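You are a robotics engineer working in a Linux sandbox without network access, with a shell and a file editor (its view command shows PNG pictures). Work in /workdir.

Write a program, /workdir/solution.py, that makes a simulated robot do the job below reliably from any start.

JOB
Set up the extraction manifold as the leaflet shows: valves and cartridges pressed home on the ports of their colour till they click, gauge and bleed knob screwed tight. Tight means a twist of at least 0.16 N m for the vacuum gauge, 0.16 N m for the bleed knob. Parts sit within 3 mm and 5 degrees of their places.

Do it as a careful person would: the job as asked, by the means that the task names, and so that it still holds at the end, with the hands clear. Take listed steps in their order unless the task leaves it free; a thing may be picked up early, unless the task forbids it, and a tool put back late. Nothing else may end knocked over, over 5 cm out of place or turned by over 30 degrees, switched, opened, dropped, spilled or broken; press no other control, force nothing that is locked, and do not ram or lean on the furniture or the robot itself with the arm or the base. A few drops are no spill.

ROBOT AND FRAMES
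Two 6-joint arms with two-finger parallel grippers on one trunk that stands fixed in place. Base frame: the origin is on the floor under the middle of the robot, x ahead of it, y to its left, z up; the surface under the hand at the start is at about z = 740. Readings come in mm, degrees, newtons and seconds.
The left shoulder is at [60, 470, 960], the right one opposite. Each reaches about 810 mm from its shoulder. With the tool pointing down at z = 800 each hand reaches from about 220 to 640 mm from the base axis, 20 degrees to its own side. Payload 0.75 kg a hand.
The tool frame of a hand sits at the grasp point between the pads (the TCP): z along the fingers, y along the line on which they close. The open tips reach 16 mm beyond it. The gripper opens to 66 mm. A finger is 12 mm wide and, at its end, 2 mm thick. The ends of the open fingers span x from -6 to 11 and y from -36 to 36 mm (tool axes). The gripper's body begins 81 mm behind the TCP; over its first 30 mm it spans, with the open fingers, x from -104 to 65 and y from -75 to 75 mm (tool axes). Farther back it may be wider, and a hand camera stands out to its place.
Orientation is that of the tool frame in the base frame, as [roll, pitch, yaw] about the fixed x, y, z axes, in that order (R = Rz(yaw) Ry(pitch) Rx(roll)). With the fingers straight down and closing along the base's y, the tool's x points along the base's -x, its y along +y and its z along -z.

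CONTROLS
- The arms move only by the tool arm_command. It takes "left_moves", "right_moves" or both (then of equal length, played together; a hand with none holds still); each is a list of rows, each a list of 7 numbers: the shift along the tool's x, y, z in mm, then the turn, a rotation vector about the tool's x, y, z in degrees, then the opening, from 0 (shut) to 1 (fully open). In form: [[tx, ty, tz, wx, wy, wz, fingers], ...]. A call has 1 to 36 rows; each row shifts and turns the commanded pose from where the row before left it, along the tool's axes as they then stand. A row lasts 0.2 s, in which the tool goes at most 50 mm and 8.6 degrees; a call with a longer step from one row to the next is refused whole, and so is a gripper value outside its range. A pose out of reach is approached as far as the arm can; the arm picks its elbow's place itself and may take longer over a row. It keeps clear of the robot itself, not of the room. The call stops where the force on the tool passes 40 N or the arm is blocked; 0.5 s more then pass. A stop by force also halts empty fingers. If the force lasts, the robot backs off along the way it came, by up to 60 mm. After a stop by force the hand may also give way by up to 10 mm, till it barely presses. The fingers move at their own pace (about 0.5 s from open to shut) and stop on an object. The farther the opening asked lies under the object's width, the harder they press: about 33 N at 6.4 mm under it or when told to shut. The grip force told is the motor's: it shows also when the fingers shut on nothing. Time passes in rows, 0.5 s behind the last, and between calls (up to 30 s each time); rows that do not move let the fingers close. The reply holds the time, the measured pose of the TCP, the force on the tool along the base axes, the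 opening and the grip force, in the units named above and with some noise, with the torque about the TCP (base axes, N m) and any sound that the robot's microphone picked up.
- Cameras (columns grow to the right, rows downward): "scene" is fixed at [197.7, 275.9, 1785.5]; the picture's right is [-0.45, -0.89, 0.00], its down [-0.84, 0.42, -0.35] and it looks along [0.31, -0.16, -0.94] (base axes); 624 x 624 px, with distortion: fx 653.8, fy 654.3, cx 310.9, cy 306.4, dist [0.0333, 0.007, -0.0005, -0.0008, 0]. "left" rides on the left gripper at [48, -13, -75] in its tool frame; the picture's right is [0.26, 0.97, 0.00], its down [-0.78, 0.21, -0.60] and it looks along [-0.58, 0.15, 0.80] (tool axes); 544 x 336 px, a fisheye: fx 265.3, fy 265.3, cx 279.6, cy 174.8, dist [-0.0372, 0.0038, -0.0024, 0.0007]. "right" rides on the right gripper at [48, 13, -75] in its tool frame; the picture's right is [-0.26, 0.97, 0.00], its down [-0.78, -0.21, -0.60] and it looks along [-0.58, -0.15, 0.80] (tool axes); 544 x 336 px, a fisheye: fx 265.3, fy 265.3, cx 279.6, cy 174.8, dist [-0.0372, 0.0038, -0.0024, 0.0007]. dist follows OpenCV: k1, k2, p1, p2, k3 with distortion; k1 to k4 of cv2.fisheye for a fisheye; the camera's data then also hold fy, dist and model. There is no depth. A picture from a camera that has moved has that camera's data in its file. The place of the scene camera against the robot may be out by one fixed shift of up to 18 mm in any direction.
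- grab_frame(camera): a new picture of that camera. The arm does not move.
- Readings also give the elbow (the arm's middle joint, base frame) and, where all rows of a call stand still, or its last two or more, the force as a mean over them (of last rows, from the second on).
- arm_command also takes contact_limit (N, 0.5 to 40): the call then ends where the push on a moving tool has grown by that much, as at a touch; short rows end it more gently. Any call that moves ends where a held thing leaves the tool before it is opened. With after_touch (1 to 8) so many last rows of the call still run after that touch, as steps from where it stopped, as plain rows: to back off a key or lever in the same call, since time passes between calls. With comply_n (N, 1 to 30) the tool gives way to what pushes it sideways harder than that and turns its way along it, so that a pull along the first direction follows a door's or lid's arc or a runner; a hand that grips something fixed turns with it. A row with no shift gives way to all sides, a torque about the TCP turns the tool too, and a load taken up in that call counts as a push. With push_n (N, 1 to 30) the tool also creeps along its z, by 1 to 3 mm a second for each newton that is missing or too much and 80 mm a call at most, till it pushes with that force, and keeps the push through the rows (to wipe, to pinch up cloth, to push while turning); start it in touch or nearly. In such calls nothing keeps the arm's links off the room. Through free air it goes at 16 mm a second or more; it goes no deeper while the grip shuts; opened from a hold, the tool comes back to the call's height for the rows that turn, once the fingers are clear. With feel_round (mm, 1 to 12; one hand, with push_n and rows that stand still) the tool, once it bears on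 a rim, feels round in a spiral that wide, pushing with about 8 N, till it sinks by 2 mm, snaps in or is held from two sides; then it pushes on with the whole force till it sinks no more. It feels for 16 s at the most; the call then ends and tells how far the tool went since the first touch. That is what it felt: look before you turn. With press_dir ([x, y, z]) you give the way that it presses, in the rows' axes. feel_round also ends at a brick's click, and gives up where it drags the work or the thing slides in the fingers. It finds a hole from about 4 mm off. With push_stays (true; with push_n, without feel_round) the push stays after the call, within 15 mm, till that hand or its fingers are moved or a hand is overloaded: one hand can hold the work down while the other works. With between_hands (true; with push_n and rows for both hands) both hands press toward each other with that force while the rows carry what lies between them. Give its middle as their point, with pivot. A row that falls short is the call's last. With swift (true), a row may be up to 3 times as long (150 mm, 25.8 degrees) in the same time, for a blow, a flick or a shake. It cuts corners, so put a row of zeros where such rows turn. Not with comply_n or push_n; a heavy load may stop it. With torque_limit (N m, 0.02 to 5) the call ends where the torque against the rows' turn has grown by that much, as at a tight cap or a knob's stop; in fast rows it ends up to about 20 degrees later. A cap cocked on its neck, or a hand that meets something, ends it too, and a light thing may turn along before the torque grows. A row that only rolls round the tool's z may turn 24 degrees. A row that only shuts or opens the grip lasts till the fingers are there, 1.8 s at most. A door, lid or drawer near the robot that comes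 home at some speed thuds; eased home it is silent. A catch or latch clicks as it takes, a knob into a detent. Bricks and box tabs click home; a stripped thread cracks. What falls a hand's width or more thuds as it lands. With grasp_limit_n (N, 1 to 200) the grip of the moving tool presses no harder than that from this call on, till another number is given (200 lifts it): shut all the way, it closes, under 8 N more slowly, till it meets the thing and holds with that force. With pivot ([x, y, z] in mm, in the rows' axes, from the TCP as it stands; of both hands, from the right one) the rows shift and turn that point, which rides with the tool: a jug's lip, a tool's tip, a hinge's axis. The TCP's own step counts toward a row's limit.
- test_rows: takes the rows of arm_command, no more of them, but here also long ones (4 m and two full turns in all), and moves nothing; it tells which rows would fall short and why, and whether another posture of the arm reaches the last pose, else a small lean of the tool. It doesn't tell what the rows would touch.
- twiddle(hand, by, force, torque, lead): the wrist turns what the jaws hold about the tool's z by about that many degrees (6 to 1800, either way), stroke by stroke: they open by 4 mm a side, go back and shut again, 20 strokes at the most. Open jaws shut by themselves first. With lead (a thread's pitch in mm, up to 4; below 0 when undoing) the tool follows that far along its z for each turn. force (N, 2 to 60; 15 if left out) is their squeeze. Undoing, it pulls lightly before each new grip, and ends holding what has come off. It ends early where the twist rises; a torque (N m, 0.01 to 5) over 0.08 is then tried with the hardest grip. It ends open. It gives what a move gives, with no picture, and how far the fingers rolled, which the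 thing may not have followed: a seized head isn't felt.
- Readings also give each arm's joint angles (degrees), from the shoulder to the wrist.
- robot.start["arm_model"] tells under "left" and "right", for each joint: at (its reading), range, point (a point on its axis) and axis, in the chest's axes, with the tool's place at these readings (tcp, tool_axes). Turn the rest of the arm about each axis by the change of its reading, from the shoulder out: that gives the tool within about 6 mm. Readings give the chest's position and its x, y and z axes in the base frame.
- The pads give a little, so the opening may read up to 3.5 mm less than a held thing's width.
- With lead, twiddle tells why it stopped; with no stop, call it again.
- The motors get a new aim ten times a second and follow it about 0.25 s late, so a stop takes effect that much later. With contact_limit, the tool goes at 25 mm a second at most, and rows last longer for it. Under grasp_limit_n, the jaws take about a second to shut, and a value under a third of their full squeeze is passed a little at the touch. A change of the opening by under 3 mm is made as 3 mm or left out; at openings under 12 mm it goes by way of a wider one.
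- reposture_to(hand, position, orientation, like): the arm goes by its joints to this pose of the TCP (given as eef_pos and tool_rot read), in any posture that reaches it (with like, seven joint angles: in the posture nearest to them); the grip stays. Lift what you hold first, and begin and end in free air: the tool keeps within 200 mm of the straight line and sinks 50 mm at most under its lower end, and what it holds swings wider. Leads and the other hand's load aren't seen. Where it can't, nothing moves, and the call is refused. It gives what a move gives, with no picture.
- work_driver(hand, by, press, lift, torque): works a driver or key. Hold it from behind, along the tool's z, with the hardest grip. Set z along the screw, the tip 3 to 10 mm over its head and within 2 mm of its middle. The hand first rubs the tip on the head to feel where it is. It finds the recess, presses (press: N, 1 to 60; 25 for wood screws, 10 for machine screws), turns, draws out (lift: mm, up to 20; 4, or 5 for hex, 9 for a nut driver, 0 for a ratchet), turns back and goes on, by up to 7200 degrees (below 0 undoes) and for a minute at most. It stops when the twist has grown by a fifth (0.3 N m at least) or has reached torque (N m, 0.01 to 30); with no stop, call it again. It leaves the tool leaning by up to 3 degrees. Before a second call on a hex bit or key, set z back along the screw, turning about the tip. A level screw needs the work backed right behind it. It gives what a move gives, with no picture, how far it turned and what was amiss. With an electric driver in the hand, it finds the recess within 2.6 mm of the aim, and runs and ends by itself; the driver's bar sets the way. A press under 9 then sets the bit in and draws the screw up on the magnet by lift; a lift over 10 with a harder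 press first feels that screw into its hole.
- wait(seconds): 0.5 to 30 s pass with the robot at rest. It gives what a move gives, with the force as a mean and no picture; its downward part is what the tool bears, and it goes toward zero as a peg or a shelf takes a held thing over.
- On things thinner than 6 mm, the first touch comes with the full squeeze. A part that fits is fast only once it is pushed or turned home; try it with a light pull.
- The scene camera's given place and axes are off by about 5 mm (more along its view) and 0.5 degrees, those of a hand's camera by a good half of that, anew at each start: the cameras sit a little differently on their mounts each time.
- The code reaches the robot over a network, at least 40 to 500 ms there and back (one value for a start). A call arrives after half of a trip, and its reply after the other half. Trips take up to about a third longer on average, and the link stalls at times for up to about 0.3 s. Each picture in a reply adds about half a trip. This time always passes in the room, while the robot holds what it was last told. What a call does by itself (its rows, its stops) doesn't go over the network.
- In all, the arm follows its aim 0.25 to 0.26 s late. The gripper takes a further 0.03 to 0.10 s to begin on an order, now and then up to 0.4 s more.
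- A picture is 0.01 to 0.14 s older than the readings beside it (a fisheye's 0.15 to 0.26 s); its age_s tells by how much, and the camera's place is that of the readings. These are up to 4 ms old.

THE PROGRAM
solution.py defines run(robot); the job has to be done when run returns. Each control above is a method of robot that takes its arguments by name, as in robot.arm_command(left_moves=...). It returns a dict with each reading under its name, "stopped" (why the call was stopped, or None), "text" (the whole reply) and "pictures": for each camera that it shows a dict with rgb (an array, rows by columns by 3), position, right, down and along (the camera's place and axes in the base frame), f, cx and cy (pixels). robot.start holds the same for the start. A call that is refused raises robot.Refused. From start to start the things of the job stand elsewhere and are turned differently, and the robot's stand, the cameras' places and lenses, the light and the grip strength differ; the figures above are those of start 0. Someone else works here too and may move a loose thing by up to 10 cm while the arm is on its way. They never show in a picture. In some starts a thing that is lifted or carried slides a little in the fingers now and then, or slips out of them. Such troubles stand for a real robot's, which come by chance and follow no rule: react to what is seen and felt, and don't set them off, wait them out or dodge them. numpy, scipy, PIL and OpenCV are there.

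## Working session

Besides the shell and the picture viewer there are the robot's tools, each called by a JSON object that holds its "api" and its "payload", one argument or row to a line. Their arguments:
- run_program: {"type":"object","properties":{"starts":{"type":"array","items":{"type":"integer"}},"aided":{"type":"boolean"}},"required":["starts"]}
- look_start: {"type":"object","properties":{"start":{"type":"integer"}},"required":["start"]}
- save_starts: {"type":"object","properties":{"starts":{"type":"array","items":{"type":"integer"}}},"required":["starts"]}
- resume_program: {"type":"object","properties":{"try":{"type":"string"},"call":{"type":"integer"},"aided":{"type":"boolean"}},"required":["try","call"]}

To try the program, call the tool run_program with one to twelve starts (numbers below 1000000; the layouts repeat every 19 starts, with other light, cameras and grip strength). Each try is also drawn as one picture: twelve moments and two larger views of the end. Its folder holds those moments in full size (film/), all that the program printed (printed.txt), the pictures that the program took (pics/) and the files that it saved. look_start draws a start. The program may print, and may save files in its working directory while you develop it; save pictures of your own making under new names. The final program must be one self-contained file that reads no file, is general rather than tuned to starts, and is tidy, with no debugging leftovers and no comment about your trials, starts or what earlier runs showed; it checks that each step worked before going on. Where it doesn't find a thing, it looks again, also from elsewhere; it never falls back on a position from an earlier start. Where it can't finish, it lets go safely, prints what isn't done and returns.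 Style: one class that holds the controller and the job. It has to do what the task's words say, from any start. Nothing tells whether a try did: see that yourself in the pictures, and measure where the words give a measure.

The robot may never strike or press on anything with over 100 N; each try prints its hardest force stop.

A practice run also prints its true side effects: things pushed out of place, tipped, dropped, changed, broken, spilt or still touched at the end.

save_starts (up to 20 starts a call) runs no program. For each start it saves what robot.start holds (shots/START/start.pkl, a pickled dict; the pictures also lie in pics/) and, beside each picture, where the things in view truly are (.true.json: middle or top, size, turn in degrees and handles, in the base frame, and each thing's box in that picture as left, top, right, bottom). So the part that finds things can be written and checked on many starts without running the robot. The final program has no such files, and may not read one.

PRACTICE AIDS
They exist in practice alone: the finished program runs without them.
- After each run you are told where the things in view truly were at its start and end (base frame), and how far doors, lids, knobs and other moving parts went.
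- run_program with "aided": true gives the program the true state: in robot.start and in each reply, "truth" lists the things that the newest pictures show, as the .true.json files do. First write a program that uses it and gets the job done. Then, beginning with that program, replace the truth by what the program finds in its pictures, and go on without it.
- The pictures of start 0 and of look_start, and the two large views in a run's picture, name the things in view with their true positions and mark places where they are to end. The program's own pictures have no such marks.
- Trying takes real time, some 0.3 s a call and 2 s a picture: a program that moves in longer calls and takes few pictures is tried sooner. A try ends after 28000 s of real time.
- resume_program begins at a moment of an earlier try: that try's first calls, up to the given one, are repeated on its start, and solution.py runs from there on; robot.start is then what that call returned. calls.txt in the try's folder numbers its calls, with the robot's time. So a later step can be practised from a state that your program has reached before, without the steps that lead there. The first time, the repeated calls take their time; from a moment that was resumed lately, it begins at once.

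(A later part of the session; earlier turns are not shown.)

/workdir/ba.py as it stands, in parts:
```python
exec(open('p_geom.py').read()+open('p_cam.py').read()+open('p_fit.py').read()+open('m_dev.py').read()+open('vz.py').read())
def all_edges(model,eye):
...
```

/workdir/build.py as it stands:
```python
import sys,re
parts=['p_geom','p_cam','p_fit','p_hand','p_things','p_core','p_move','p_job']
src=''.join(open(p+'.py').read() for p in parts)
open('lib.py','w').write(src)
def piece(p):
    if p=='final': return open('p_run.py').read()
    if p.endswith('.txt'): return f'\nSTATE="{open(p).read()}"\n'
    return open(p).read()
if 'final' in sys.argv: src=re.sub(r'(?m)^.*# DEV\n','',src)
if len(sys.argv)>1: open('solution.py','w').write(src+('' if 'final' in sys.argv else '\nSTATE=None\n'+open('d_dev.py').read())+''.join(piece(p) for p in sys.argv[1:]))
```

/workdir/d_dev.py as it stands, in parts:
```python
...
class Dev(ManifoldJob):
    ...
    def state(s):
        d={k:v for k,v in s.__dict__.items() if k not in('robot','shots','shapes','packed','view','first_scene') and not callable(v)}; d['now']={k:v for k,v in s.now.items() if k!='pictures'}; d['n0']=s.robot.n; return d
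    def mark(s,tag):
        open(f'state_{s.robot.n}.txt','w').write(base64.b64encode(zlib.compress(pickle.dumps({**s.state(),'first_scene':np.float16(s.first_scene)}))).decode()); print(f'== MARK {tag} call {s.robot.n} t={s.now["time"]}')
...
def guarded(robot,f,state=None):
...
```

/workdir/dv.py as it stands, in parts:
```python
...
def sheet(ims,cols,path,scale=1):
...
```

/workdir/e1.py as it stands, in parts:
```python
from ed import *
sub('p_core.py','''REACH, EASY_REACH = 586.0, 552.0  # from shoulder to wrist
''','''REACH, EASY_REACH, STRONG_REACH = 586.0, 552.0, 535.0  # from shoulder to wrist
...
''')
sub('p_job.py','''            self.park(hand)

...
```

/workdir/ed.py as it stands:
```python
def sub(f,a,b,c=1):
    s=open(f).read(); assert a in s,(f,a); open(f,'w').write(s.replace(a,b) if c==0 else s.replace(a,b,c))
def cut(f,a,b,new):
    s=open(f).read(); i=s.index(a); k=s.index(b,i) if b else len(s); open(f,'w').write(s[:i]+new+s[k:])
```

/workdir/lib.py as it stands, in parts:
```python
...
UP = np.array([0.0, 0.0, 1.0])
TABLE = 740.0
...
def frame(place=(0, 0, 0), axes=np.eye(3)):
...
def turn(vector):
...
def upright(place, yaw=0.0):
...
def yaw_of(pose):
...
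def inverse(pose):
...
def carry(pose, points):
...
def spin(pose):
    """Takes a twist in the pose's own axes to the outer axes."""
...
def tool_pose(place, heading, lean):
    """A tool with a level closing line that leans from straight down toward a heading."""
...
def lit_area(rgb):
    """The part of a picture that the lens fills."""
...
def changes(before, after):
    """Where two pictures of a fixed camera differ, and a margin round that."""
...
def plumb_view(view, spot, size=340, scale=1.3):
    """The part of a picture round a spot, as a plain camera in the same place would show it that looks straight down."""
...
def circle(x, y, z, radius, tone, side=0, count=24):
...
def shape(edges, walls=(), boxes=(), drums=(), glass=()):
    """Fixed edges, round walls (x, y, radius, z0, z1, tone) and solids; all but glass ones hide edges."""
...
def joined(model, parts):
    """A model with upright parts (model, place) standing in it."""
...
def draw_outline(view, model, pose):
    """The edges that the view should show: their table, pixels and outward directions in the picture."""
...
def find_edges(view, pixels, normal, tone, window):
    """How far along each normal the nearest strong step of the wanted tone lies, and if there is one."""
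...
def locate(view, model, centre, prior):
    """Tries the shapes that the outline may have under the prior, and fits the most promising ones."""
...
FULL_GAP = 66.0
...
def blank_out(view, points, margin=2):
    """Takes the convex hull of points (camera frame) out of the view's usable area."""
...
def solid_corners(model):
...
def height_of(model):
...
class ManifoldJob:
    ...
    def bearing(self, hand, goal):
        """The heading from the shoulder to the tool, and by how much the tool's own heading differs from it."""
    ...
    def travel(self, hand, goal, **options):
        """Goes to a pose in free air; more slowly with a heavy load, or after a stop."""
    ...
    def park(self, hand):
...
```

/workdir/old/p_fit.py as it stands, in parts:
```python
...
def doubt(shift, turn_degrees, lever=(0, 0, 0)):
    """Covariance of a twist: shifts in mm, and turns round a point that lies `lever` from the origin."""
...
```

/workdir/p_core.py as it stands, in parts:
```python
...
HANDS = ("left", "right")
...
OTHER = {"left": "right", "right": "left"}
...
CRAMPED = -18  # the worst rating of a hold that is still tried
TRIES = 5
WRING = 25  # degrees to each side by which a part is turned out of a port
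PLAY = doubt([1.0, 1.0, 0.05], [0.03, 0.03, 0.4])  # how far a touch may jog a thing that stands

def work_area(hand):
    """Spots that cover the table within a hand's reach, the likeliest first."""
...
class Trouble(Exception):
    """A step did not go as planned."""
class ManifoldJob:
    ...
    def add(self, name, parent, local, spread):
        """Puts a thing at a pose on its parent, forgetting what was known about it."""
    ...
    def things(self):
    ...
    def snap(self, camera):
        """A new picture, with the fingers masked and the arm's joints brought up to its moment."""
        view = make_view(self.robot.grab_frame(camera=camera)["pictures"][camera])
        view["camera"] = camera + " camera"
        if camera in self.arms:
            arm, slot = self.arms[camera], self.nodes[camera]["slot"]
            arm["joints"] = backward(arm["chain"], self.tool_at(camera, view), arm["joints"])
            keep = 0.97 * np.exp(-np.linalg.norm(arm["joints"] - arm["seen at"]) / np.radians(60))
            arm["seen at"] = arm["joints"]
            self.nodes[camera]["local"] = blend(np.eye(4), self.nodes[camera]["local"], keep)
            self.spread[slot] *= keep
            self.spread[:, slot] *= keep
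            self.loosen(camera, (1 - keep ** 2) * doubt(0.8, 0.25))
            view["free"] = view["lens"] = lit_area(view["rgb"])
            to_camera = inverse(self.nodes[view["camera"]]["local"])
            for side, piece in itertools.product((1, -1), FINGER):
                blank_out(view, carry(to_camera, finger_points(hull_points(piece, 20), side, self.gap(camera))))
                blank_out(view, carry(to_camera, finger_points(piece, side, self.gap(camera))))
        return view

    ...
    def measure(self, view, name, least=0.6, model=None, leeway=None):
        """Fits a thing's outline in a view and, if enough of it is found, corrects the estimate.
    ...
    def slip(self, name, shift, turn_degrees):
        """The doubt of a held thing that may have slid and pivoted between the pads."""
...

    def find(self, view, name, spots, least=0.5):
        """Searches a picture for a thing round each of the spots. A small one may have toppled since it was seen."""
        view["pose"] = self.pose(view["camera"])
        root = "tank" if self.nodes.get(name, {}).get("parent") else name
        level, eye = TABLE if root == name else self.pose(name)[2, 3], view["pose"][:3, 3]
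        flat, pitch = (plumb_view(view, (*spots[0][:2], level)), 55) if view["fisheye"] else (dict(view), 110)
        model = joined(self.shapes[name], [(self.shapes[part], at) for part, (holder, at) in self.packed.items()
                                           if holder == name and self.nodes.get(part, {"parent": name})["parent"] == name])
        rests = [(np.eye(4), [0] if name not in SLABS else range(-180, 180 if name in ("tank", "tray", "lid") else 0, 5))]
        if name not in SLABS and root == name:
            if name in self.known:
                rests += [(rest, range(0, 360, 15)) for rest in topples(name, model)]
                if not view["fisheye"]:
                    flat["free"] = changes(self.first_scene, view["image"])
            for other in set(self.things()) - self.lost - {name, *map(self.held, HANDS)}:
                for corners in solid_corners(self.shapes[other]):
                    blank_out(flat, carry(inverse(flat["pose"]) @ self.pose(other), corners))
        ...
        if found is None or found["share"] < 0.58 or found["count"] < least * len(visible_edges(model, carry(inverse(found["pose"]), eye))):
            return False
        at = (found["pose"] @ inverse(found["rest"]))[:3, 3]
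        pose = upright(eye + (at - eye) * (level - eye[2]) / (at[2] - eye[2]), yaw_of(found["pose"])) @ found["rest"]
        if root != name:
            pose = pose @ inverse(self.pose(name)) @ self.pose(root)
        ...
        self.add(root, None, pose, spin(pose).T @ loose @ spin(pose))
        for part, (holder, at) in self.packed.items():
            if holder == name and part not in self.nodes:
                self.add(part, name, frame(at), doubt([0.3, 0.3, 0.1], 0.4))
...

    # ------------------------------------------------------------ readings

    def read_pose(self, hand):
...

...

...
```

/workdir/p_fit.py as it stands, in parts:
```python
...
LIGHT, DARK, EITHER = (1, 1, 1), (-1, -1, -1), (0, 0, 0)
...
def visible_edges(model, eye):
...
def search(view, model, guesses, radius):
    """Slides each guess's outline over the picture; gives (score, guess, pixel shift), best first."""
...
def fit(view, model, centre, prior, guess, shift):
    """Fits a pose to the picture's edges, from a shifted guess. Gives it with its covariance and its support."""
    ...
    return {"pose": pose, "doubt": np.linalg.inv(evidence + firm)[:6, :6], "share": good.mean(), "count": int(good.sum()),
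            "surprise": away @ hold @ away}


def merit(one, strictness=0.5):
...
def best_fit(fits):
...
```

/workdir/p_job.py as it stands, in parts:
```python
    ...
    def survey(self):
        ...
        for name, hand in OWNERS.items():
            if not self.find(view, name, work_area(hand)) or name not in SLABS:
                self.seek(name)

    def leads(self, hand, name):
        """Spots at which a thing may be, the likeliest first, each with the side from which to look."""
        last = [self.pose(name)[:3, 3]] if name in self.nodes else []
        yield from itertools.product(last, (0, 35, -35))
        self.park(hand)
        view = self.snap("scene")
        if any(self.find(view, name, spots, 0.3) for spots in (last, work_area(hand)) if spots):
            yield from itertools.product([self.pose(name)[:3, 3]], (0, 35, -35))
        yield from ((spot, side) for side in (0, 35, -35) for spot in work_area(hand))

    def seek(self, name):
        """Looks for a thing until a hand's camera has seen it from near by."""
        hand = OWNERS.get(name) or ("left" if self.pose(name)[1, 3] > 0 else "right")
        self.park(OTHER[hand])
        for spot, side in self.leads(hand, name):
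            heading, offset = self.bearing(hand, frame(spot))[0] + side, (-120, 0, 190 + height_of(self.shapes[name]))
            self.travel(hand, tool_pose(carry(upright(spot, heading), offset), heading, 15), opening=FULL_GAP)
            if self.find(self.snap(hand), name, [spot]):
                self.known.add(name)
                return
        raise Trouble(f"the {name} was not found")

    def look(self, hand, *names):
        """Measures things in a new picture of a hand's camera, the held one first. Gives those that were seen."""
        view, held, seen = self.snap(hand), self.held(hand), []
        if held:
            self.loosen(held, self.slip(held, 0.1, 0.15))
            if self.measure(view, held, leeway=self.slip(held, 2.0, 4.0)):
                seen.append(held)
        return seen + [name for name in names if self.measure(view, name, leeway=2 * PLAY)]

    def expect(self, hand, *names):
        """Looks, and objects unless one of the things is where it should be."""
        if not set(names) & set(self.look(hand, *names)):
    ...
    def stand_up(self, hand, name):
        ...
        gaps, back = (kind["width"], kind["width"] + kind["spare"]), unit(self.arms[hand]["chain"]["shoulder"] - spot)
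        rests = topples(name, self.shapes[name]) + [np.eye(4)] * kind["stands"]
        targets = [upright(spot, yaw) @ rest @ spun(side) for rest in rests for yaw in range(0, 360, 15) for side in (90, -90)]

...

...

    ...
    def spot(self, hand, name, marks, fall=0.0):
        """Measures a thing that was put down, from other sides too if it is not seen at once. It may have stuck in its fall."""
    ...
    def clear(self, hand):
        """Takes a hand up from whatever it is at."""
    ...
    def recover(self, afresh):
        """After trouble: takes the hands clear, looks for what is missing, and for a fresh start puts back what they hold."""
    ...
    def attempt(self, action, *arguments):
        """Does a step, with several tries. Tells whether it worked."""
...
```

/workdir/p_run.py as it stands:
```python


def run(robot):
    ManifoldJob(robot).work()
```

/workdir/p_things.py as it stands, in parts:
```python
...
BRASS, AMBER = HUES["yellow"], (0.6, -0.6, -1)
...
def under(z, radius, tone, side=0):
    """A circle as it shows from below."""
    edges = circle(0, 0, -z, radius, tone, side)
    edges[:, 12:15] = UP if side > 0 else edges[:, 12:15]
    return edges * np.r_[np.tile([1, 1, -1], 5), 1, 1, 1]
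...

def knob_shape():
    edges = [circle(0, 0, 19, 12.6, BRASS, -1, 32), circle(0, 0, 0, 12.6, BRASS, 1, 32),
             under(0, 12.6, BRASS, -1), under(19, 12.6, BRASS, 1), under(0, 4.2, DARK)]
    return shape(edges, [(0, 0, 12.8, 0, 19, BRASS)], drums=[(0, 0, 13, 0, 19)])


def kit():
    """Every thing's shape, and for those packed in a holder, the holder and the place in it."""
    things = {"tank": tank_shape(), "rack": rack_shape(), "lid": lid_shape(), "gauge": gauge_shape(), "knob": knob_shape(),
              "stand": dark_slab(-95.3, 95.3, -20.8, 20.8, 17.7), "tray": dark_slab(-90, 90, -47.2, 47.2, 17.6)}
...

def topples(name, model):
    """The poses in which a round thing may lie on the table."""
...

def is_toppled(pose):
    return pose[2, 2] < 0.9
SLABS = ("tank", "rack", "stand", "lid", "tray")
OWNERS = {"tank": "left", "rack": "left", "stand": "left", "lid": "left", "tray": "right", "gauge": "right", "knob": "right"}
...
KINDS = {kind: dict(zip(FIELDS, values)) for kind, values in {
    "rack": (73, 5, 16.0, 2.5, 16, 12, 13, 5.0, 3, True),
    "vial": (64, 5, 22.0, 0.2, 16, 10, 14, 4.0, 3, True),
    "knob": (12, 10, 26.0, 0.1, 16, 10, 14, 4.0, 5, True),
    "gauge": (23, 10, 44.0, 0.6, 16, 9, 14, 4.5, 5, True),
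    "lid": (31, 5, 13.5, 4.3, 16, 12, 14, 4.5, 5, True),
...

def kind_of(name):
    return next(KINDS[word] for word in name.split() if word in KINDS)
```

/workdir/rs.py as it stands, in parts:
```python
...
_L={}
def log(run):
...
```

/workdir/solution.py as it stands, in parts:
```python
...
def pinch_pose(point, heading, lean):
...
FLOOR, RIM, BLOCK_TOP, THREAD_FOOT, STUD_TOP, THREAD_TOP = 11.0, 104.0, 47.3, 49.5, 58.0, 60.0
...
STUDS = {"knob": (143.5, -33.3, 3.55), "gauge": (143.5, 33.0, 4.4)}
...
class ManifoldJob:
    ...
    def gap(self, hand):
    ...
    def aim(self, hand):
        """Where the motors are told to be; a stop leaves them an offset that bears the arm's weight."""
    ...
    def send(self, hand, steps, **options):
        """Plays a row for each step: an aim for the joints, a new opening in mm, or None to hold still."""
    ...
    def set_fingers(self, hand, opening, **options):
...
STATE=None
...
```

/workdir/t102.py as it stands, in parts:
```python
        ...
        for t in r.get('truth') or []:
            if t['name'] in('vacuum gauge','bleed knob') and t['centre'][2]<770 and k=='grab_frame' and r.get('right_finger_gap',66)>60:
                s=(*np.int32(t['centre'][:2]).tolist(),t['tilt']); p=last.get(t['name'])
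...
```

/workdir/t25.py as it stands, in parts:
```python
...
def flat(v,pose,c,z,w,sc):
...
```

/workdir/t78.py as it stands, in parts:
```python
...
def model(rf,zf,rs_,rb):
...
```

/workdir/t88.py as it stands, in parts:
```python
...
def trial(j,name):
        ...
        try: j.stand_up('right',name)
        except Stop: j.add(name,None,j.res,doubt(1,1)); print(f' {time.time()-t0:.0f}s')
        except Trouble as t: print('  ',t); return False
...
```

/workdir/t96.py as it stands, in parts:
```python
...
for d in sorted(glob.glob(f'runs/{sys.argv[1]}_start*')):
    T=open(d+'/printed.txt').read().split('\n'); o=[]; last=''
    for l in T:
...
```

```bash
cd /workdir; cat > e2.py <<'E'
from ed import *
sub('p_things.py','under(0, 4.2, DARK)','under(0, 4.9, DARK)')
cut('p_things.py','def topples(','def is_toppled','''RESTS = {"gauge": (50, 90, 180), "knob": (90, 180)}  # tilts at which they lie by themselves; other round things lie flat
LEANS = (28, 70, 112, 135, 158)  # tilts at which a thing may be propped up


def tilted(model, tilt):
    """The pose in which a round thing touches the table at that tilt."""
    axes = turn([np.radians(tilt), 0, 0])
    return frame(-UP * (model["edges"][:, :3] @ axes[2]).min(), axes)


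''')
sub('p_fit.py','''            "surprise": away @ hold @ away}''','''            "hue": (good[~grey].sum() + 2) / ((~grey).sum() + 2), "surprise": away @ hold @ away}''')
cut('p_core.py','        rests = [(np.eye(4), [0] if','        for part, (holder, at) in self.packed.items():\n            if holder == name and part','''        tilts, yaws = [0], range(-180, 180 if name in ("tank", "tray", "lid") else 0, 5) if name in SLABS else range(0, 360, 15)
        if name not in SLABS and root == name:
            if name in self.known:
                tilts += RESTS.get(name, (90,)) + LEANS
                if not view["fisheye"]:
                    flat["free"] = changes(self.first_scene, view["image"])
            for other in set(self.things()) - self.lost - {name, *map(self.held, HANDS)}:
                for corners in solid_corners(self.shapes[other]):
                    blank_out(flat, carry(inverse(flat["pose"]) @ self.pose(other), corners))
        steps, finds = np.arange(-110, 111, pitch), []
        places = sorted({(*(np.rint(spot[:2] / pitch) * pitch + (x, y)), level) for spot in spots for x in steps for y in steps})
        for tilt in tilts:
            rest, sway = tilted(model, tilt) if tilt else np.eye(4), 8 if tilt in LEANS else 0.5
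            guesses = [upright(place, yaw) @ rest for place in places for yaw in (yaws if name in SLABS or tilt % 180 else [0])]
            for _, guess, shift in search(flat, model, guesses, 0.8 * pitch * flat["f"][0] / (eye[2] - level))[:12]:
                one = fit(flat, model, guess, doubt([60, 60, 8], [sway, sway, 6]), guess, shift)
                if one:
                    at = (one["pose"] @ inverse(rest))[:3, 3]
                    pose = upright(eye + (at - eye) * (level - eye[2]) / (at[2] - eye[2]), yaw_of(one["pose"])) @ rest
                    finds.append({**one, "pose": pose, "sway": sway, "tilt": tilt})
        self.finds = finds  # DEV
        found = best_fit(finds)
        if found: print("FIND", name, round(found["share"], 2), found["count"], round(found["hue"], 2), found["tilt"])  # DEV
        if found is None or found["share"] < 0.58 or found["count"] < least * len(visible_edges(model, carry(inverse(found["pose"]), eye))):
            return False
        pose = found["pose"] if root == name else found["pose"] @ inverse(self.pose(name)) @ self.pose(root)
        loose = doubt([20, 20, 0.3 * found["sway"] + 0.2], [found["sway"] + 1, found["sway"] + 1, 12] if is_toppled(pose) else [0.1, 0.1, 4])
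        self.add(root, None, pose, spin(pose).T @ loose @ spin(pose))
''')
sub('p_job.py','''        rests = topples(name, self.shapes[name]) + [np.eye(4)] * kind["stands"]''','''        rests = [tilted(self.shapes[name], tilt) for tilt in RESTS.get(name, (90,))] + [np.eye(4)] * kind["stands"]''')
E
python3 e2.py; python3 build.py; cat > t103.py <<'E'
# offline: find dropped things in recorded views from high up; lists the best true and the best false candidate
from rs import *
import rs,io,contextlib,os
TN={'gauge':'vacuum gauge','knob':'bleed knob'}
def cases():
    out=[]
    for d in sorted(sum((glob.glob('runs/'+p) for p in sys.argv[1:]),[])):
        run=d.split('/')[1]; L=log(run); P=open(d+'/printed.txt').read()
        import re
        ns=[(int(m[2]),m[1]) for m in re.finditer(r'FIND (gauge|knob).*\n\s*\[(\d+)\] right',P)]
        if not ns:
            ns=[(x['n'],nm) for x in L['shots'] for nm in TN if x['n']>30 and x['view']['fisheye'] and x['items'] and x['items'][0][0]==nm and x['view']['pose'][2,3]>960]
        for n,name in ns:
            if n>30: out.append((run,n,name))
    return out
for run,n,name in cases():
    if run not in rs._L: rs._L.clear()
    j,v,x=at(run,n); j.known=set(OWNERS); j.lost=getattr(j,'lost',set())
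    if j.nodes[name]['parent']: continue
    T=[t for t in x['truth'] if t['name']==TN[name]]
    if not T: continue
    t=T[0]; t0=time.time(); spot=j.pose(name)[:3,3]
    with contextlib.redirect_stdout(io.StringIO()): ok=j.find(v,name,[spot])
    h=height_of(j.shapes[name])/2; F=sorted(j.finds,key=lambda f:-merit(f))
    for f in F: f['e']=np.linalg.norm((carry(f['pose'],UP*h)-t['centre'])[:2])
    def s(f): return f"t{f['tilt']:3d} {f['share']:.2f}/{f['count']:3d} h{f['hue']:.2f} m{merit(f):3.0f} e{f['e']:3.0f}" if f else '-'
    right=next((f for f in F if f['e']<16 and abs(f['tilt']-t['tilt'])<13),None); other=next((f for f in F if f['e']<16 and abs(f['tilt']-t['tilt'])>=13),None); far=next((f for f in F if f['e']>=30),None)
    print(run[:3],run[9:],n,name[0],f"T{t['tilt']:3d}",'ok' if ok else 'NO','| right',s(right),'| tilt',s(other),'| far',s(far),f"{time.time()-t0:.0f}s",flush=True)
E
timeout 560 python3 t103.py '047_start229' '047_start233' '047_start249' '043_start11[0-7]' '042_start105'
```

```text
042 105 304 g T 50 ok | right t 50 0.88/ 84 h1.00 m 73 e  6 | tilt t 28 0.88/ 93 h1.00 m 81 e 15 | far t 90 0.59/ 47 h0.08 m 28 e127 4s
042 105 326 g T  0 ok | right t  0 1.00/ 82 h1.00 m 82 e  7 | tilt t 28 0.94/ 91 h1.00 m 84 e  7 | far t 90 0.54/ 50 h0.25 m 27 e154 4s
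042 105 358 g T180 ok | right t180 0.60/ 50 h0.59 m 30 e  7 | tilt t158 0.76/ 61 h0.92 m 46 e  4 | far t135 0.49/ 45 h0.08 m 22 e127 5s
042 105 371 g T180 ok | right t180 0.67/ 56 h0.76 m 37 e  7 | tilt t158 0.74/ 59 h0.89 m 43 e  5 | far t 70 0.47/ 44 h0.25 m 20 e104 5s
043 110 117 k T  0 ok | right t  0 1.00/ 48 h1.00 m 48 e  6 | tilt t 28 1.00/ 44 h1.00 m 43 e 11 | far t180 0.26/  8 h0.08 m  2 e131 3s
043 110 134 k T  0 ok | right t  0 1.00/ 48 h1.00 m 48 e  4 | tilt t 28 1.00/ 46 h1.00 m 45 e 10 | far t180 0.20/ 16 h0.03 m  3 e107 3s
043 111 178 g T 50 ok | right t 50 0.89/ 83 h1.00 m 74 e  2 | tilt t 28 0.81/ 79 h1.00 m 63 e 11 | far t180 0.73/  8 h1.00 m  6 e171 4s
043 113 126 k T  0 ok | right t  0 1.00/ 48 h1.00 m 48 e  3 | tilt t 28 1.00/ 45 h1.00 m 44 e  8 | far t  0 0.40/ 19 h0.42 m  7 e170 3s
043 114 205 g T180 ok | right t180 0.70/ 59 h0.74 m 41 e  3 | tilt t158 0.78/ 61 h1.00 m 46 e  9 | far t 90 0.67/ 56 h0.48 m 38 e109 4s
043 115 195 g T 90 ok | right t 90 0.83/ 74 h0.50 m 61 e  5 | tilt t112 0.57/ 54 h0.40 m 30 e  5 | far t 50 0.46/ 42 h0.08 m 19 e126 4s
043 116 119 k T 90 ok | right t 90 1.00/ 49 h1.00 m 49 e  4 | tilt t 28 0.96/ 46 h0.96 m 44 e  3 | far t180 0.26/ 18 h0.04 m  5 e203 3s
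043 116 155 g T180 NO | right t180 0.63/ 22 h0.70 m 14 e  4 | tilt t  0 0.81/ 30 h1.00 m 24 e  8 | far t 70 0.77/ 17 h1.00 m 13 e 39 4s
043 116 170 g T180 NO | right t180 0.70/ 21 h0.90 m 14 e  3 | tilt t  0 0.86/ 31 h1.00 m 26 e  7 | far t 28 0.79/ 15 h1.00 m 12 e 41 4s
043 116 185 g T180 NO | right t180 0.70/ 23 h0.80 m 16 e  4 | tilt t  0 0.89/ 32 h1.00 m 28 e  7 | far t 70 0.86/ 18 h1.00 m 15 e 39 4s
043 116 200 g T180 NO | right t180 0.61/ 23 h0.64 m 14 e  5 | tilt t  0 0.82/ 31 h1.00 m 25 e  8 | far t 28 0.81/ 17 h1.00 m 13 e 41 4s
043 117 174 g T 50 ok | right t 50 0.81/ 74 h1.00 m 60 e  6 | tilt t 70 0.86/ 78 h1.00 m 64 e 15 | far t135 0.51/ 47 h0.15 m 24 e165 4s
047 229 315 g T132 ok | right t135 0.79/ 68 h0.84 m 54 e  6 | tilt t112 0.69/ 65 h0.84 m 44 e  5 | far t 90 0.63/ 62 h0.14 m 39 e184 4s
047 229 317 g T132 ok | right - | tilt - | far t 50 0.59/ 58 h0.14 m 34 e179 4s
047 229 319 g T132 ok | right - | tilt - | far t135 0.63/ 57 h0.16 m 35 e145 4s
047 229 327 g T132 NO | right - | tilt - | far t135 0.55/ 50 h0.15 m 27 e145 4s
047 229 333 g T132 NO | right - | tilt - | far t135 0.57/ 52 h0.27 m 29 e151 4s
047 233 231 k T 90 ok | right t 90 0.88/ 43 h0.88 m 37 e  4 | tilt t 70 0.82/ 40 h0.82 m 32 e  5 | far t180 0.25/ 20 h0.17 m  5 e151 3s
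047 233 256 k T180 ok | right t180 0.80/ 63 h0.82 m 50 e  6 | tilt t 28 1.00/ 49 h1.00 m 49 e  7 | far t180 0.19/ 15 h0.09 m  3 e118 3s
047 233 264 k T180 ok | right t180 0.80/ 63 h0.84 m 50 e  5 | tilt t  0 1.00/ 49 h1.00 m 49 e  5 | far t180 0.33/ 18 h0.06 m  6 e250 3s
047 233 276 k T180 ok | right t180 0.81/ 64 h0.81 m 52 e  6 | tilt t158 0.78/ 62 h0.89 m 48 e  9 | far t180 0.24/ 19 h0.12 m  4 e 72 3s
047 233 288 k T180 ok | right t180 0.80/ 63 h0.81 m 50 e  6 | tilt t  0 1.00/ 48 h1.00 m 48 e  6 | far t180 0.24/ 19 h0.03 m  4 e130 3s
047 233 315 k T 90 ok | right t 90 0.96/ 48 h0.96 m 46 e  6 | tilt t 70 0.98/ 48 h0.98 m 46 e  6 | far t180 0.25/ 20 h0.05 m  5 e 30 3s
047 233 343 k T180 ok | right t180 0.78/ 62 h0.81 m 48 e  6 | tilt t  0 1.00/ 48 h1.00 m 48 e  6 | far t180 0.24/ 19 h0.07 m  4 e112 3s
047 249 303 g T180 ok | right t180 0.75/ 64 h0.87 m 48 e  5 | tilt t 28 0.75/ 80 h1.00 m 60 e  4 | far t 90 0.45/ 38 h0.05 m 16 e230 4s
047 249 326 g T 90 ok | right t 90 0.83/ 81 h0.89 m 67 e  4 | tilt t 70 0.69/ 68 h0.74 m 45 e  6 | far t112 0.61/ 37 h0.14 m 20 e118 4s
047 249 347 g T 50 ok | right t 50 0.83/ 79 h0.90 m 63 e  6 | tilt t 70 0.62/ 61 h0.79 m 37 e  4 | far t112 0.64/ 39 h0.14 m 22 e123 4s
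047 249 369 g T  0 ok | right t  0 0.91/ 83 h1.00 m 76 e  5 | tilt t 28 0.72/ 78 h1.00 m 56 e  6 | far t135 0.45/ 45 h0.36 m 20 e100 4s
```

```bash
cd /workdir; cat > t104.py <<'E'
# overlay of the true-tilt candidate: python3 t104.py run:n:name ...
from rs import *
import rs,io,contextlib
exec(open('vz.py').read())
TN={'gauge':'vacuum gauge','knob':'bleed knob'}; ims=[]
for a in sys.argv[1:]:
    run,n,name=a.split(':'); rs._L.clear(); j,v,x=at(run,int(n)); j.known=set(OWNERS); j.lost=getattr(j,'lost',set())
    t=[t for t in x['truth'] if t['name']==TN[name]][0]; h=height_of(j.shapes[name])/2
    if j.nodes[name]['parent'] is None and v['pose'][2,3]>950:
        keep=j.state() if 0 else None
        cam=j.pose(v['camera'])
        with contextlib.redirect_stdout(io.StringIO()): j.find(v,name,[np.array(t['centre'])])
        F=[f for f in sorted(j.finds,key=lambda f:-merit(f)) if np.linalg.norm((carry(f['pose'],UP*h)-t['centre'])[:2])<16 and abs(f['tilt']-t['tilt'])<13]
        pose=F[0]['pose']; v['pose']=cam
    else: pose=j.pose(name); v['pose']=j.pose(v['camera'])
    f=locate(v,j.shapes[name],pose,doubt([3,3,1],[1,1,4])); pose=f['pose']
    tb,px,nm=draw_outline(v,j.shapes[name],pose); miss,found=find_edges(v,px,nm,tb[:,15:],1.5); c=px.mean(0); r=np.abs(px-c).max()*1.35; k=190/r
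    M=np.array([[k,0,190-k*c[0]],[0,k,190-k*c[1]]]); im=cv2.warpAffine((255*(v['rgb']/255.)**.75).astype(np.uint8),M,(380,380),flags=cv2.INTER_CUBIC)
    for p,m,g in zip(px,miss,found): cv2.circle(im,tuple(np.rint((p-c)*k+190).astype(int)),2,(0,255,0) if g and abs(m)<1 else (255,0,255),-1,cv2.LINE_AA)
    cv2.putText(im,f"{run[-3:]}:{n} {f['share']:.2f}/{f['count']}",(4,18),0,.55,(255,255,0),2); ims.append(im)
sheet(ims,4,'v/a.png')
E
cat vz.py | head -12; python3 t104.py 042_start105:358:gauge 047_start249:303:gauge 047_start249:305:gauge 047_start249:307:gauge 047_start249:309:gauge 047_start229:315:gauge 047_start249:326:gauge 047_start249:330:gauge 047_start249:347:gauge 047_start233:256:knob 047_start233:267:knob 047_start233:271:knob
```

```text
from dv import *
def overlay(view,items,scale=2,crop=None):
    im=cv2.resize((255*(view['rgb']/255.)**.8).astype(np.uint8),None,fx=scale,fy=scale,interpolation=cv2.INTER_CUBIC)
    for model,pose in items:
        t,px,n=draw_outline(view,model,pose)
        if not len(t): continue
        miss,found=find_edges(view,px,n,t[:,15:],1.5)
        for p,m,f in zip(px,miss,found):
            cv2.circle(im,tuple(np.rint(((p+.5)*scale-.5)*16).astype(int)),20,(0,255,0) if f and abs(m)<1 else (255,0,255),-1,cv2.LINE_AA,4)
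    if crop: im=im[crop[1]*scale:crop[3]*scale,crop[0]*scale:crop[2]*scale]
    return im
```

View /workdir/v/a.png

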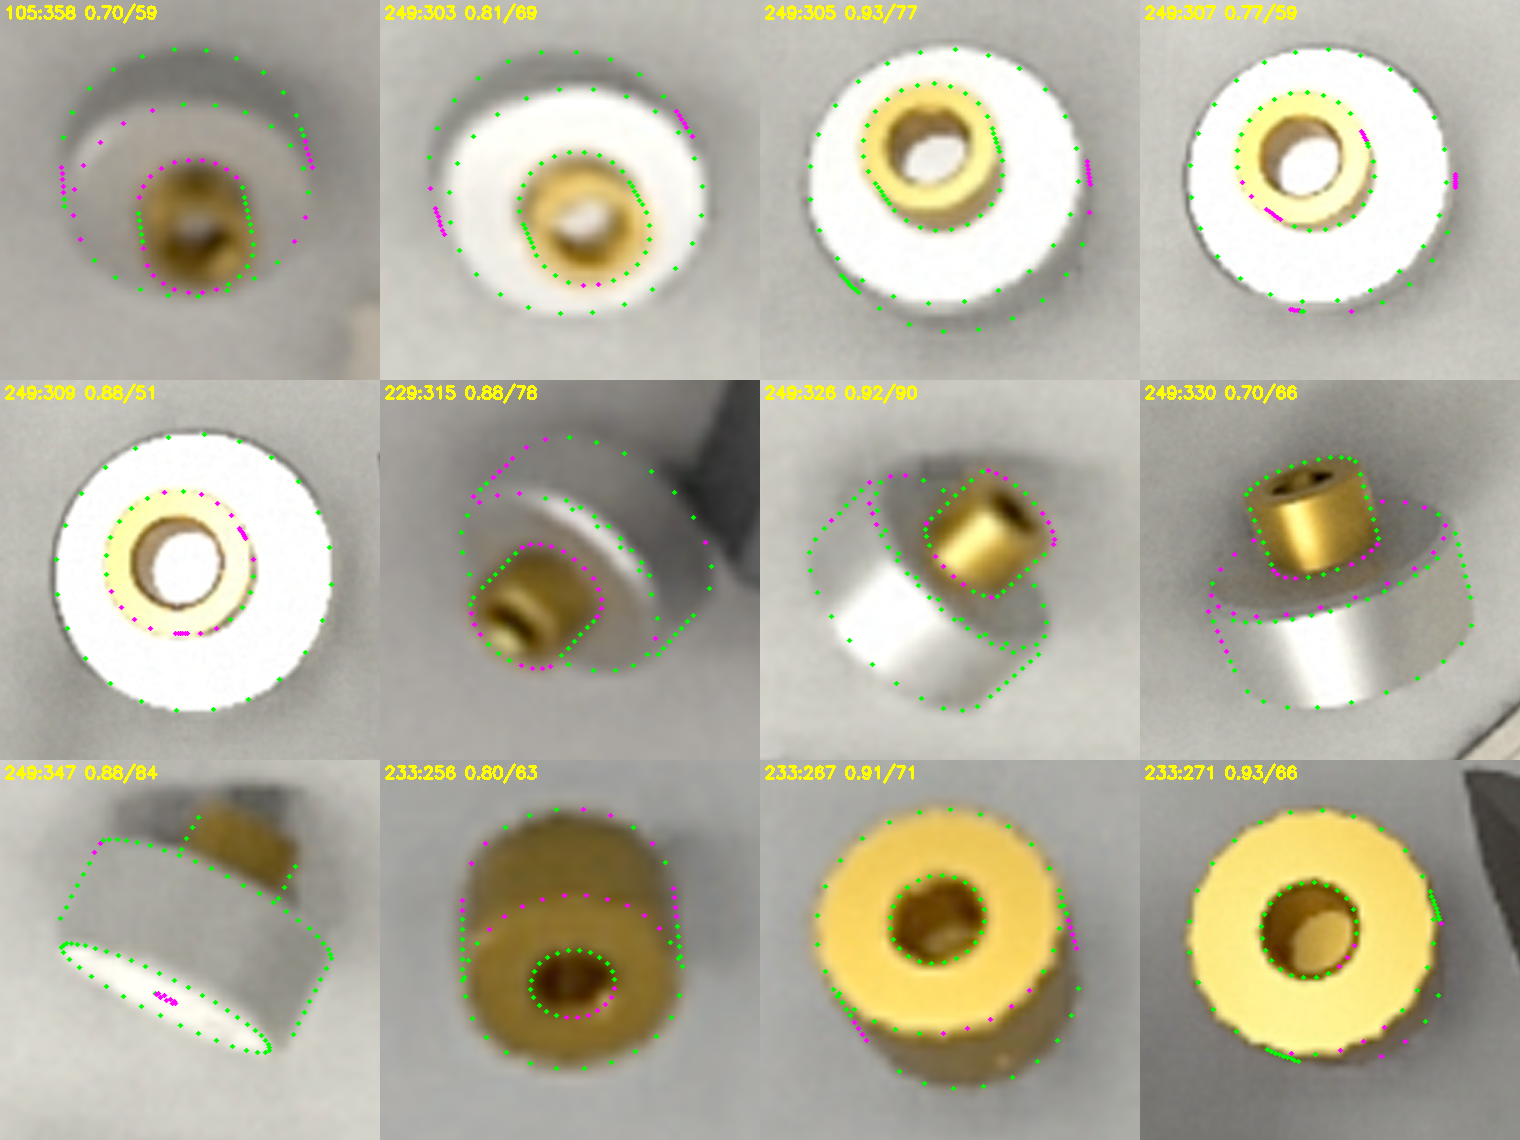

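```bash
cd /workdir; cat > e3.py <<'E'
from ed import *
sub('p_things.py','''    edges = circle(0, 0, -z, radius, tone, side)
    edges[:, 12:15] = UP if side > 0''','''    edges = circle(0, 0, -z, radius, tone, side, 32)
    edges[:, 12:15] = UP if side > 0''')
cut('p_things.py','def knob_shape','def kit','''def knob_shape():
    foot = circle(0, 0, 0, 12.6, BRASS, 1, 32)
    foot[:, 12:15] = UP
    edges = [circle(0, 0, 19, 12.6, BRASS, -1, 32), foot,
             under(0, 12.6, BRASS, -1), under(19, 12.6, BRASS, 1), under(0, 4.9, DARK)]
    return shape(edges, [(0, 0, 12.8, 0, 19, BRASS)], drums=[(0, 0, 13, 0, 19)])


''')
cut('p_core.py','    def find(self','    # ------------------------------------------------------------ readings','''    def clear_view(self, view, name, spot):
        """A view to search in: a hand's is made plumb; for a small thing, what can't show it is masked."""
        flat = plumb_view(view, spot) if view["fisheye"] else dict(view)
        if name not in SLABS:
            if name in self.known and not view["fisheye"]:
                flat["free"] = changes(self.first_scene, view["image"])
            for other in set(self.things()) - self.lost - {name, *map(self.held, HANDS)}:
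                for corners in solid_corners(self.shapes[other]):
                    blank_out(flat, carry(inverse(flat["pose"]) @ self.pose(other), corners))
        return flat

    def find(self, views, name, spots, least=0.5):
        """Searches pictures for a thing round each of the spots. A small one may have toppled since it was seen."""
        views[-1]["pose"] = self.pose(views[-1]["camera"])
        root = "tank" if self.nodes.get(name, {}).get("parent") else name
        spots = [np.append(spot[:2], TABLE if root == name else self.pose(name)[2, 3]) for spot in spots]
        model = joined(self.shapes[name], [(self.shapes[part], at) for part, (holder, at) in self.packed.items()
                                           if holder == name and self.nodes.get(part, {"parent": name})["parent"] == name])
        tilts = (0, *RESTS.get(name, (90,)), *LEANS) if name in self.known - set(SLABS) else (0,)
        flats = [self.clear_view(view, name, spots[0]) for view in views]
        finds = [candidates(flat, model, spots, 55 if views[0]["fisheye"] else 110, postures(name, model, tilts)) for flat in flats]
        self.finds = finds  # DEV
        found = best_fit(finds[0]) if len(views) == 1 else best_in_all(flats, model, finds)
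        if found: print("FIND", name, len(views), round(found["share"], 2), found["count"], round(found["hue"], 2), round(found["cover"], 2), found["tilt"])  # DEV
        if found is None or found["share"] < 0.58 or found["cover"] < least:
            return False
        pose = found["pose"] if root == name else found["pose"] @ inverse(self.pose(name)) @ self.pose(root)
        sway = sway_at(found["tilt"])
        loose = doubt([20, 20, 0.3 * sway], [sway + 1, sway + 1, 12]) if found["tilt"] else doubt([20, 20, 0.3], [0.1, 0.1, 4])
        self.add(root, None, pose, spin(pose).T @ loose @ spin(pose))
        for part, (holder, at) in self.packed.items():
            if holder == name and part not in self.nodes:
                self.add(part, name, frame(at), doubt([0.3, 0.3, 0.1], 0.4))
        return self.measure(views[-1], name, 0.5) or len(views) > 1

''')
sub('p_core.py','''            view["free"] = view["lens"] = lit_area(view["rgb"])
''','''            view["pose"] = self.pose(view["camera"])
            view["free"] = view["lens"] = lit_area(view["rgb"])
''')
sub('p_things.py','''def is_toppled(pose):''','''def sway_at(tilt):
    """By how many degrees a thing's true tilt may differ from one that was tried."""
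    return 8.0 if tilt in LEANS else 0.5


def postures(name, model, tilts):
    """Each tilt with the thing's pose at it, and the yaws that tell its looks apart."""
    yaws = range(-180, 180 if name in ("tank", "tray", "lid") else 0, 5) if name in SLABS else [0]
    return [(tilt, tilted(model, tilt) if tilt else np.eye(4), range(0, 360, 15) if tilt % 180 else yaws) for tilt in tilts]


def is_toppled(pose):''')
sub('p_things.py','''def kind_of(name):
    return next(KINDS[word] for word in name.split() if word in KINDS)
''','''def kind_of(name):
    return next(KINDS[word] for word in name.split() if word in KINDS)


# ---------------------------------------------------------------- searching for a thing

def cover_of(view, model, one):
    """The share of a fitted thing's edges that was found, of all that would show with nothing in the way."""
    return one["count"] / len(visible_edges(model, carry(inverse(one["pose"]), view["pose"][:3, 3])))


def candidates(view, model, spots, pitch, stances):
    """Fits for a thing that stands or lies on the level of the spots, round any of them; the best first."""
    eye, level, steps, finds = view["pose"][:3, 3], spots[0][2], np.arange(-110, 111, pitch), []
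    places = sorted({(*(np.rint(spot[:2] / pitch) * pitch + (x, y)), level) for spot in spots for x in steps for y in steps})
    for tilt, rest, yaws in stances:
        guesses = [upright(place, yaw) @ rest for place in places for yaw in yaws]
        for _, guess, shift in search(view, model, guesses, 0.8 * pitch * view["f"][0] / (eye[2] - level))[:12]:
            one = fit(view, model, guess, doubt([60, 60, 8], [sway_at(tilt), sway_at(tilt), 6]), guess, shift)
            if one and (one["hue"] > 0.33 or len(stances) == 1):
                at = (one["pose"] @ inverse(rest))[:3, 3]
                pose = upright(eye + (at - eye) * (level - eye[2]) / (at[2] - eye[2]), yaw_of(one["pose"])) @ rest
                finds.append({**one, "cover": cover_of(view, model, one), "pose": pose, "tilt": tilt})
    return sorted(finds, key=merit, reverse=True)


def best_in_all(views, model, finds):
    """The candidate that the views bear out best together, with the figures of its second best fit."""
    pool, results = [], []
    for ranked in finds:
        fresh = len(pool)
        for one in ranked:
            if len(pool) < fresh + 8 and not any(
                    one["tilt"] == other["tilt"] and np.abs((one["pose"] - other["pose"])[:3, 2:] * [25, 1]).max() < 5 for other in pool):
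                pool.append(one)
    for one in pool:
        prior = doubt([2.5, 2.5, 1.0], [sway_at(one["tilt"]) / 2, sway_at(one["tilt"]) / 2, 4])
        fits = [(view, locate(view, model, one["pose"], prior)) for view in views]
        fits = sorted(({**own, "cover": cover_of(view, model, own)} for view, own in fits if own), key=merit)
        if len(fits) > 1:
            score = sum(max(merit(own), 0) * own["share"] for own in fits) * (0.85 if one["tilt"] in LEANS else 1)
            results.append((score, {**fits[-2], "pose": one["pose"], "tilt": one["tilt"]}))
    best_in_all.results = results  # DEV
    return max(results, key=lambda result: result[0], default=(0, None))[1]
''')
sub('p_job.py','self.find(view, name, work_area(hand))','self.find([view], name, work_area(hand))')
cut('p_job.py','    def leads(','    def look(','''    def leads(self, hand, name):
        """Spots at which a thing may be, the likeliest first, each with a stance from which to look."""
        last = [self.pose(name)[:3, 3]] if name in self.nodes else []
        yield from itertools.product(last, STANCES)
        self.park(hand)
        view = self.snap("scene")
        if any(self.find([view], name, spots, 0.3) for spots in (last, work_area(hand)) if spots):
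            yield from itertools.product([self.pose(name)[:3, 3]], STANCES)
        yield from ((spot, stance) for stance in STANCES for spot in work_area(hand))

    def peer(self, hand, spot, stance, height):
        """A picture of a spot, from so far to the side and so far back."""
        side, back = stance
        heading = self.bearing(hand, frame(spot))[0] + side
        place = carry(upright((*spot[:2], max(spot[2], TABLE)), heading), (-back, 0, height))
        self.travel(hand, tool_pose(place, heading, back / 6 - 5), opening=FULL_GAP)
        return self.snap(hand)

    def seek(self, name):
        """Looks for a thing until a hand's camera has seen it from near by; from all sides, if it may have toppled."""
        hand = OWNERS.get(name) or ("left" if self.pose(name)[1, 3] > 0 else "right")
        self.park(OTHER[hand])
        for spot, stance in self.leads(hand, name):
            found = self.find([self.peer(hand, spot, stance, 190 + height_of(self.shapes[name]))], name, [spot])
            if found and name in self.known - set(SLABS):
                spot = self.pose(name)[:3, 3]
                found = self.find([self.peer(hand, spot, stance, 150) for stance in STANCES[::-1]], name, [spot])
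            if found:
                self.known.add(name)
                return
        raise Trouble(f"the {name} was not found")

''')
sub('p_core.py','''TRIES = 5
''','''TRIES = 5
STANCES = ((0, 120), (50, 120), (0, 0), (-50, 120))  # for a look at a spot: degrees to the side, mm back
''')
sub('p_job.py','''            if self.measure(view, held, leeway=self.slip(held, 2.0, 4.0)):
                seen.append(held)
        return seen + [name for name in names if self.measure(view, name, leeway=2 * PLAY)]''','''            if self.measure(view, held, leeway=self.slip(held, 2.0, 4.0)):
                seen.append(held)
        return seen + [name for name in names
                       if self.measure(view, name, 0.5 if is_toppled(self.pose(name)) else 0.6, leeway=2 * PLAY)]''')
E
python3 e3.py; python3 build.py; python3 - <<'E'
import re
s=open('/workdir/t103.py').read().replace('j.find(v,name,[spot])','j.find([v],name,[spot])').replace('sorted(j.finds,','sorted(j.finds[0],'); open('/workdir/t103.py','w').write(s)
E
grep -n "known" p_*.py | cut -c1-140; timeout 560 python3 t103.py '047_start229' '047_start233' '047_start249' '043_start11[456]' '042_start105'
```

```text
p_core.py:37:        self.first_scene, self.known = None, set()
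p_core.py:62:        """Puts a thing at a pose on its parent, forgetting what was known about it."""
p_core.py:213:            if name in self.known and not view["fisheye"]:
p_core.py:227:        tilts = (0, *RESTS.get(name, (90,)), *LEANS) if name in self.known - set(SLABS) else (0,)
p_job.py:40:            if found and name in self.known - set(SLABS):
p_job.py:44:                self.known.add(name)
p_move.py:2:    # ------------------------------------------------------------ moving (poses are true ones, as far as they are known)
042 105 304 g T 50 ok | right t 50 0.88/ 84 h1.00 m 73 e  6 | tilt t 28 0.87/ 92 h1.00 m 80 e 15 | far t 90 0.43/ 38 h1.00 m 16 e117 4s
042 105 326 g T  0 ok | right t  0 1.00/ 82 h1.00 m 82 e  7 | tilt t 28 0.97/ 94 h1.00 m 90 e  6 | far t 90 0.48/ 43 h0.33 m 20 e155 4s
042 105 358 g T180 ok | right t180 0.64/ 67 h0.65 m 43 e  7 | tilt t158 0.78/ 76 h0.95 m 58 e  6 | far t 70 0.49/ 43 h1.00 m 21 e106 4s
042 105 371 g T180 ok | right t180 0.68/ 70 h0.76 m 47 e  7 | tilt t158 0.76/ 73 h0.95 m 55 e  7 | far t 70 0.45/ 40 h1.00 m 18 e101 4s
043 114 205 g T180 ok | right t180 0.69/ 72 h0.67 m 50 e  4 | tilt t158 0.79/ 75 h1.00 m 59 e  7 | far t 90 0.64/ 68 h0.57 m 43 e 55 4s
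043 115 195 g T 90 ok | right t 90 0.83/ 74 h0.50 m 61 e  5 | tilt t112 0.57/ 54 h0.40 m 30 e  5 | far t112 0.40/ 48 h0.35 m 18 e160 4s
043 116 119 k T 90 ok | right t 90 1.00/ 49 h1.00 m 49 e  4 | tilt t 28 0.96/ 46 h0.96 m 44 e  3 | far t  0 0.37/ 10 h0.41 m  4 e145 3s
043 116 155 g T180 NO | right t180 0.63/ 26 h0.67 m 16 e  4 | tilt t  0 0.81/ 30 h1.00 m 24 e  8 | far t 70 0.72/ 21 h1.00 m 15 e 39 4s
043 116 170 g T180 NO | right t180 0.75/ 27 h1.00 m 20 e  3 | tilt t  0 0.86/ 31 h1.00 m 26 e  7 | far t 28 0.82/ 14 h1.00 m 11 e 42 4s
043 116 185 g T180 NO | right t180 0.71/ 27 h0.83 m 19 e  4 | tilt t  0 0.89/ 32 h1.00 m 28 e  7 | far t 70 0.86/ 18 h1.00 m 15 e 39 4s
043 116 200 g T180 NO | right t180 0.67/ 26 h0.75 m 17 e  4 | tilt t  0 0.82/ 31 h1.00 m 25 e  8 | far t112 0.88/ 15 h1.00 m 13 e 33 4s
047 229 315 g T132 ok | right t135 0.82/ 83 h0.87 m 68 e  6 | tilt t112 0.71/ 77 h0.73 m 53 e  9 | far t 28 0.51/ 47 h0.75 m 23 e183 4s
047 229 317 g T132 NO | right - | tilt - | far t  0 0.44/ 40 h1.00 m 17 e179 4s
047 229 319 g T132 NO | right - | tilt - | far t 28 0.50/ 44 h1.00 m 22 e187 5s
047 229 327 g T132 NO | right - | tilt - | far t 70 0.82/ 23 h1.00 m 18 e261 4s
047 229 333 g T132 NO | right - | tilt - | far t135 0.43/ 47 h0.37 m 20 e160 4s
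047 233 231 k T 90 ok | right t 90 0.70/ 57 h0.84 m 40 e  5 | tilt t112 0.73/ 59 h0.71 m 43 e  5 | far - 3s
047 233 256 k T180 ok | right t180 0.90/ 72 h1.00 m 65 e  6 | tilt t158 0.94/ 75 h1.00 m 67 e 10 | far - 3s
047 233 264 k T180 ok | right t180 0.89/ 72 h1.00 m 64 e  5 | tilt t158 0.85/ 70 h0.98 m 57 e  6 | far - 3s
047 233 276 k T180 ok | right t180 0.94/ 75 h1.00 m 70 e  6 | tilt t158 0.97/ 77 h1.00 m 73 e 10 | far - 3s
047 233 288 k T180 ok | right t180 0.91/ 73 h1.00 m 66 e  6 | tilt t158 0.93/ 74 h1.00 m 66 e  7 | far - 3s
047 233 315 k T 90 ok | right t 90 0.96/ 48 h0.96 m 46 e  6 | tilt t 70 0.98/ 48 h0.98 m 46 e  6 | far - 3s
047 233 343 k T180 ok | right t180 0.90/ 72 h1.00 m 64 e  6 | tilt t158 0.91/ 73 h1.00 m 63 e 11 | far - 3s
047 249 303 g T180 ok | right t180 0.83/ 85 h0.93 m 70 e  5 | tilt t158 0.83/ 85 h0.98 m 67 e 11 | far t  0 0.34/ 27 h1.00 m  9 e225 4s
047 249 326 g T 90 ok | right t 90 0.82/ 95 h0.91 m 78 e  4 | tilt t 70 0.80/ 93 h0.89 m 71 e  5 | far t  0 0.38/ 34 h1.00 m 13 e175 4s
047 249 347 g T 50 ok | right t 50 0.83/ 79 h0.90 m 63 e  6 | tilt t 70 0.49/ 59 h0.57 m 28 e  3 | far t135 0.42/ 42 h0.36 m 17 e 83 4s
047 249 369 g T  0 ok | right t  0 0.91/ 83 h1.00 m 76 e  5 | tilt t 28 0.73/ 79 h1.00 m 57 e  6 | far t135 0.44/ 53 h0.33 m 23 e110 5s
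```

```bash
cd /workdir; python3 - <<'E'
from ed import *
cut('p_job.py','        for spot, stance in self.leads(hand, name):','            if found:\n                self.known','''        loose = name in self.known - set(SLABS)
        for spot, stance in self.leads(hand, name):
            view = self.peer(hand, spot, stance, 190 + height_of(self.shapes[name]))
            found = self.find([view], name, [spot], 0.3 if loose else 0.5)
            if found and loose:
                spot = self.pose(name)[:3, 3]
                found = self.find([self.peer(hand, spot, stance, 150) for stance in STANCES[::-1]], name, [spot])
''')
E
cat > x24.py <<'E'
def job(j):
    j.survey(); j.mark('surveyed')
    rng=np.random.default_rng(int(abs(j.pose('gauge')[0,3]*1000))); home={n:j.pose(n)[:3,3] for n in('knob','gauge')}
    j.rehearse=lambda *a:None
    def truth(name): return [(t['centre'],t['tilt']) for t in j.robot.truth if t['name']==TN[name]]
    for name in ('knob','gauge'):
        take=[j.fetch,'right',name,'tank',np.append(STUDS[name][:2],THREAD_TOP),4.5]
        ok=j.attempt(*take)
        for k in range(ROUNDS):
            if not ok: break
            try:
                at=home[name]+np.r_[rng.uniform(-20,20,2),rng.uniform(90,140)]
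                j.travel('right',pinch_pose(at,j.bearing('right',frame(at))[0]+rng.uniform(-30,30),rng.uniform(0,50)))
                j.send('right',[j.gap('right')+rng.uniform(2,6),j.aim('right')+np.radians([rng.uniform(-2,2),-3,0,0,3,0]),0]); j.set_fingers('right',0); j.set_fingers('right',0)
            except Trouble as t: print('DROP',name,t)
            n0=j.robot.n; j.mark('dropped'); first=[]; seek=j.seek
            def spy(n):
                seek(n); first.append((round(np.degrees(np.arccos(j.pose(n)[2,2]))),truth(n)))
            j.seek=spy
            def again(*a):
                if name in j.lost: j.recover(False)
                take[0](*take[1:])
            ok=j.attempt(again); del j.seek
            print('RESULT',name,ok,'calls',j.robot.n-n0,'held',truth(name),'finds',first)
        del j.rehearse; j.attempt(j.leave); j.rehearse=lambda *a:None
    del j.rehearse
ROUNDS=3
def run(robot): guarded(robot,job,STATE)
E
python3 - <<'E'
from ed import *
sub('d_dev.py',"    def mark(s,tag):","    def mark(s,tag):")
E
python3 build.py x24.py; python3 -c "import solution"; sed -i 's/^ROUNDS=3/ROUNDS=1/' solution.py
```

```text
(no output)
```

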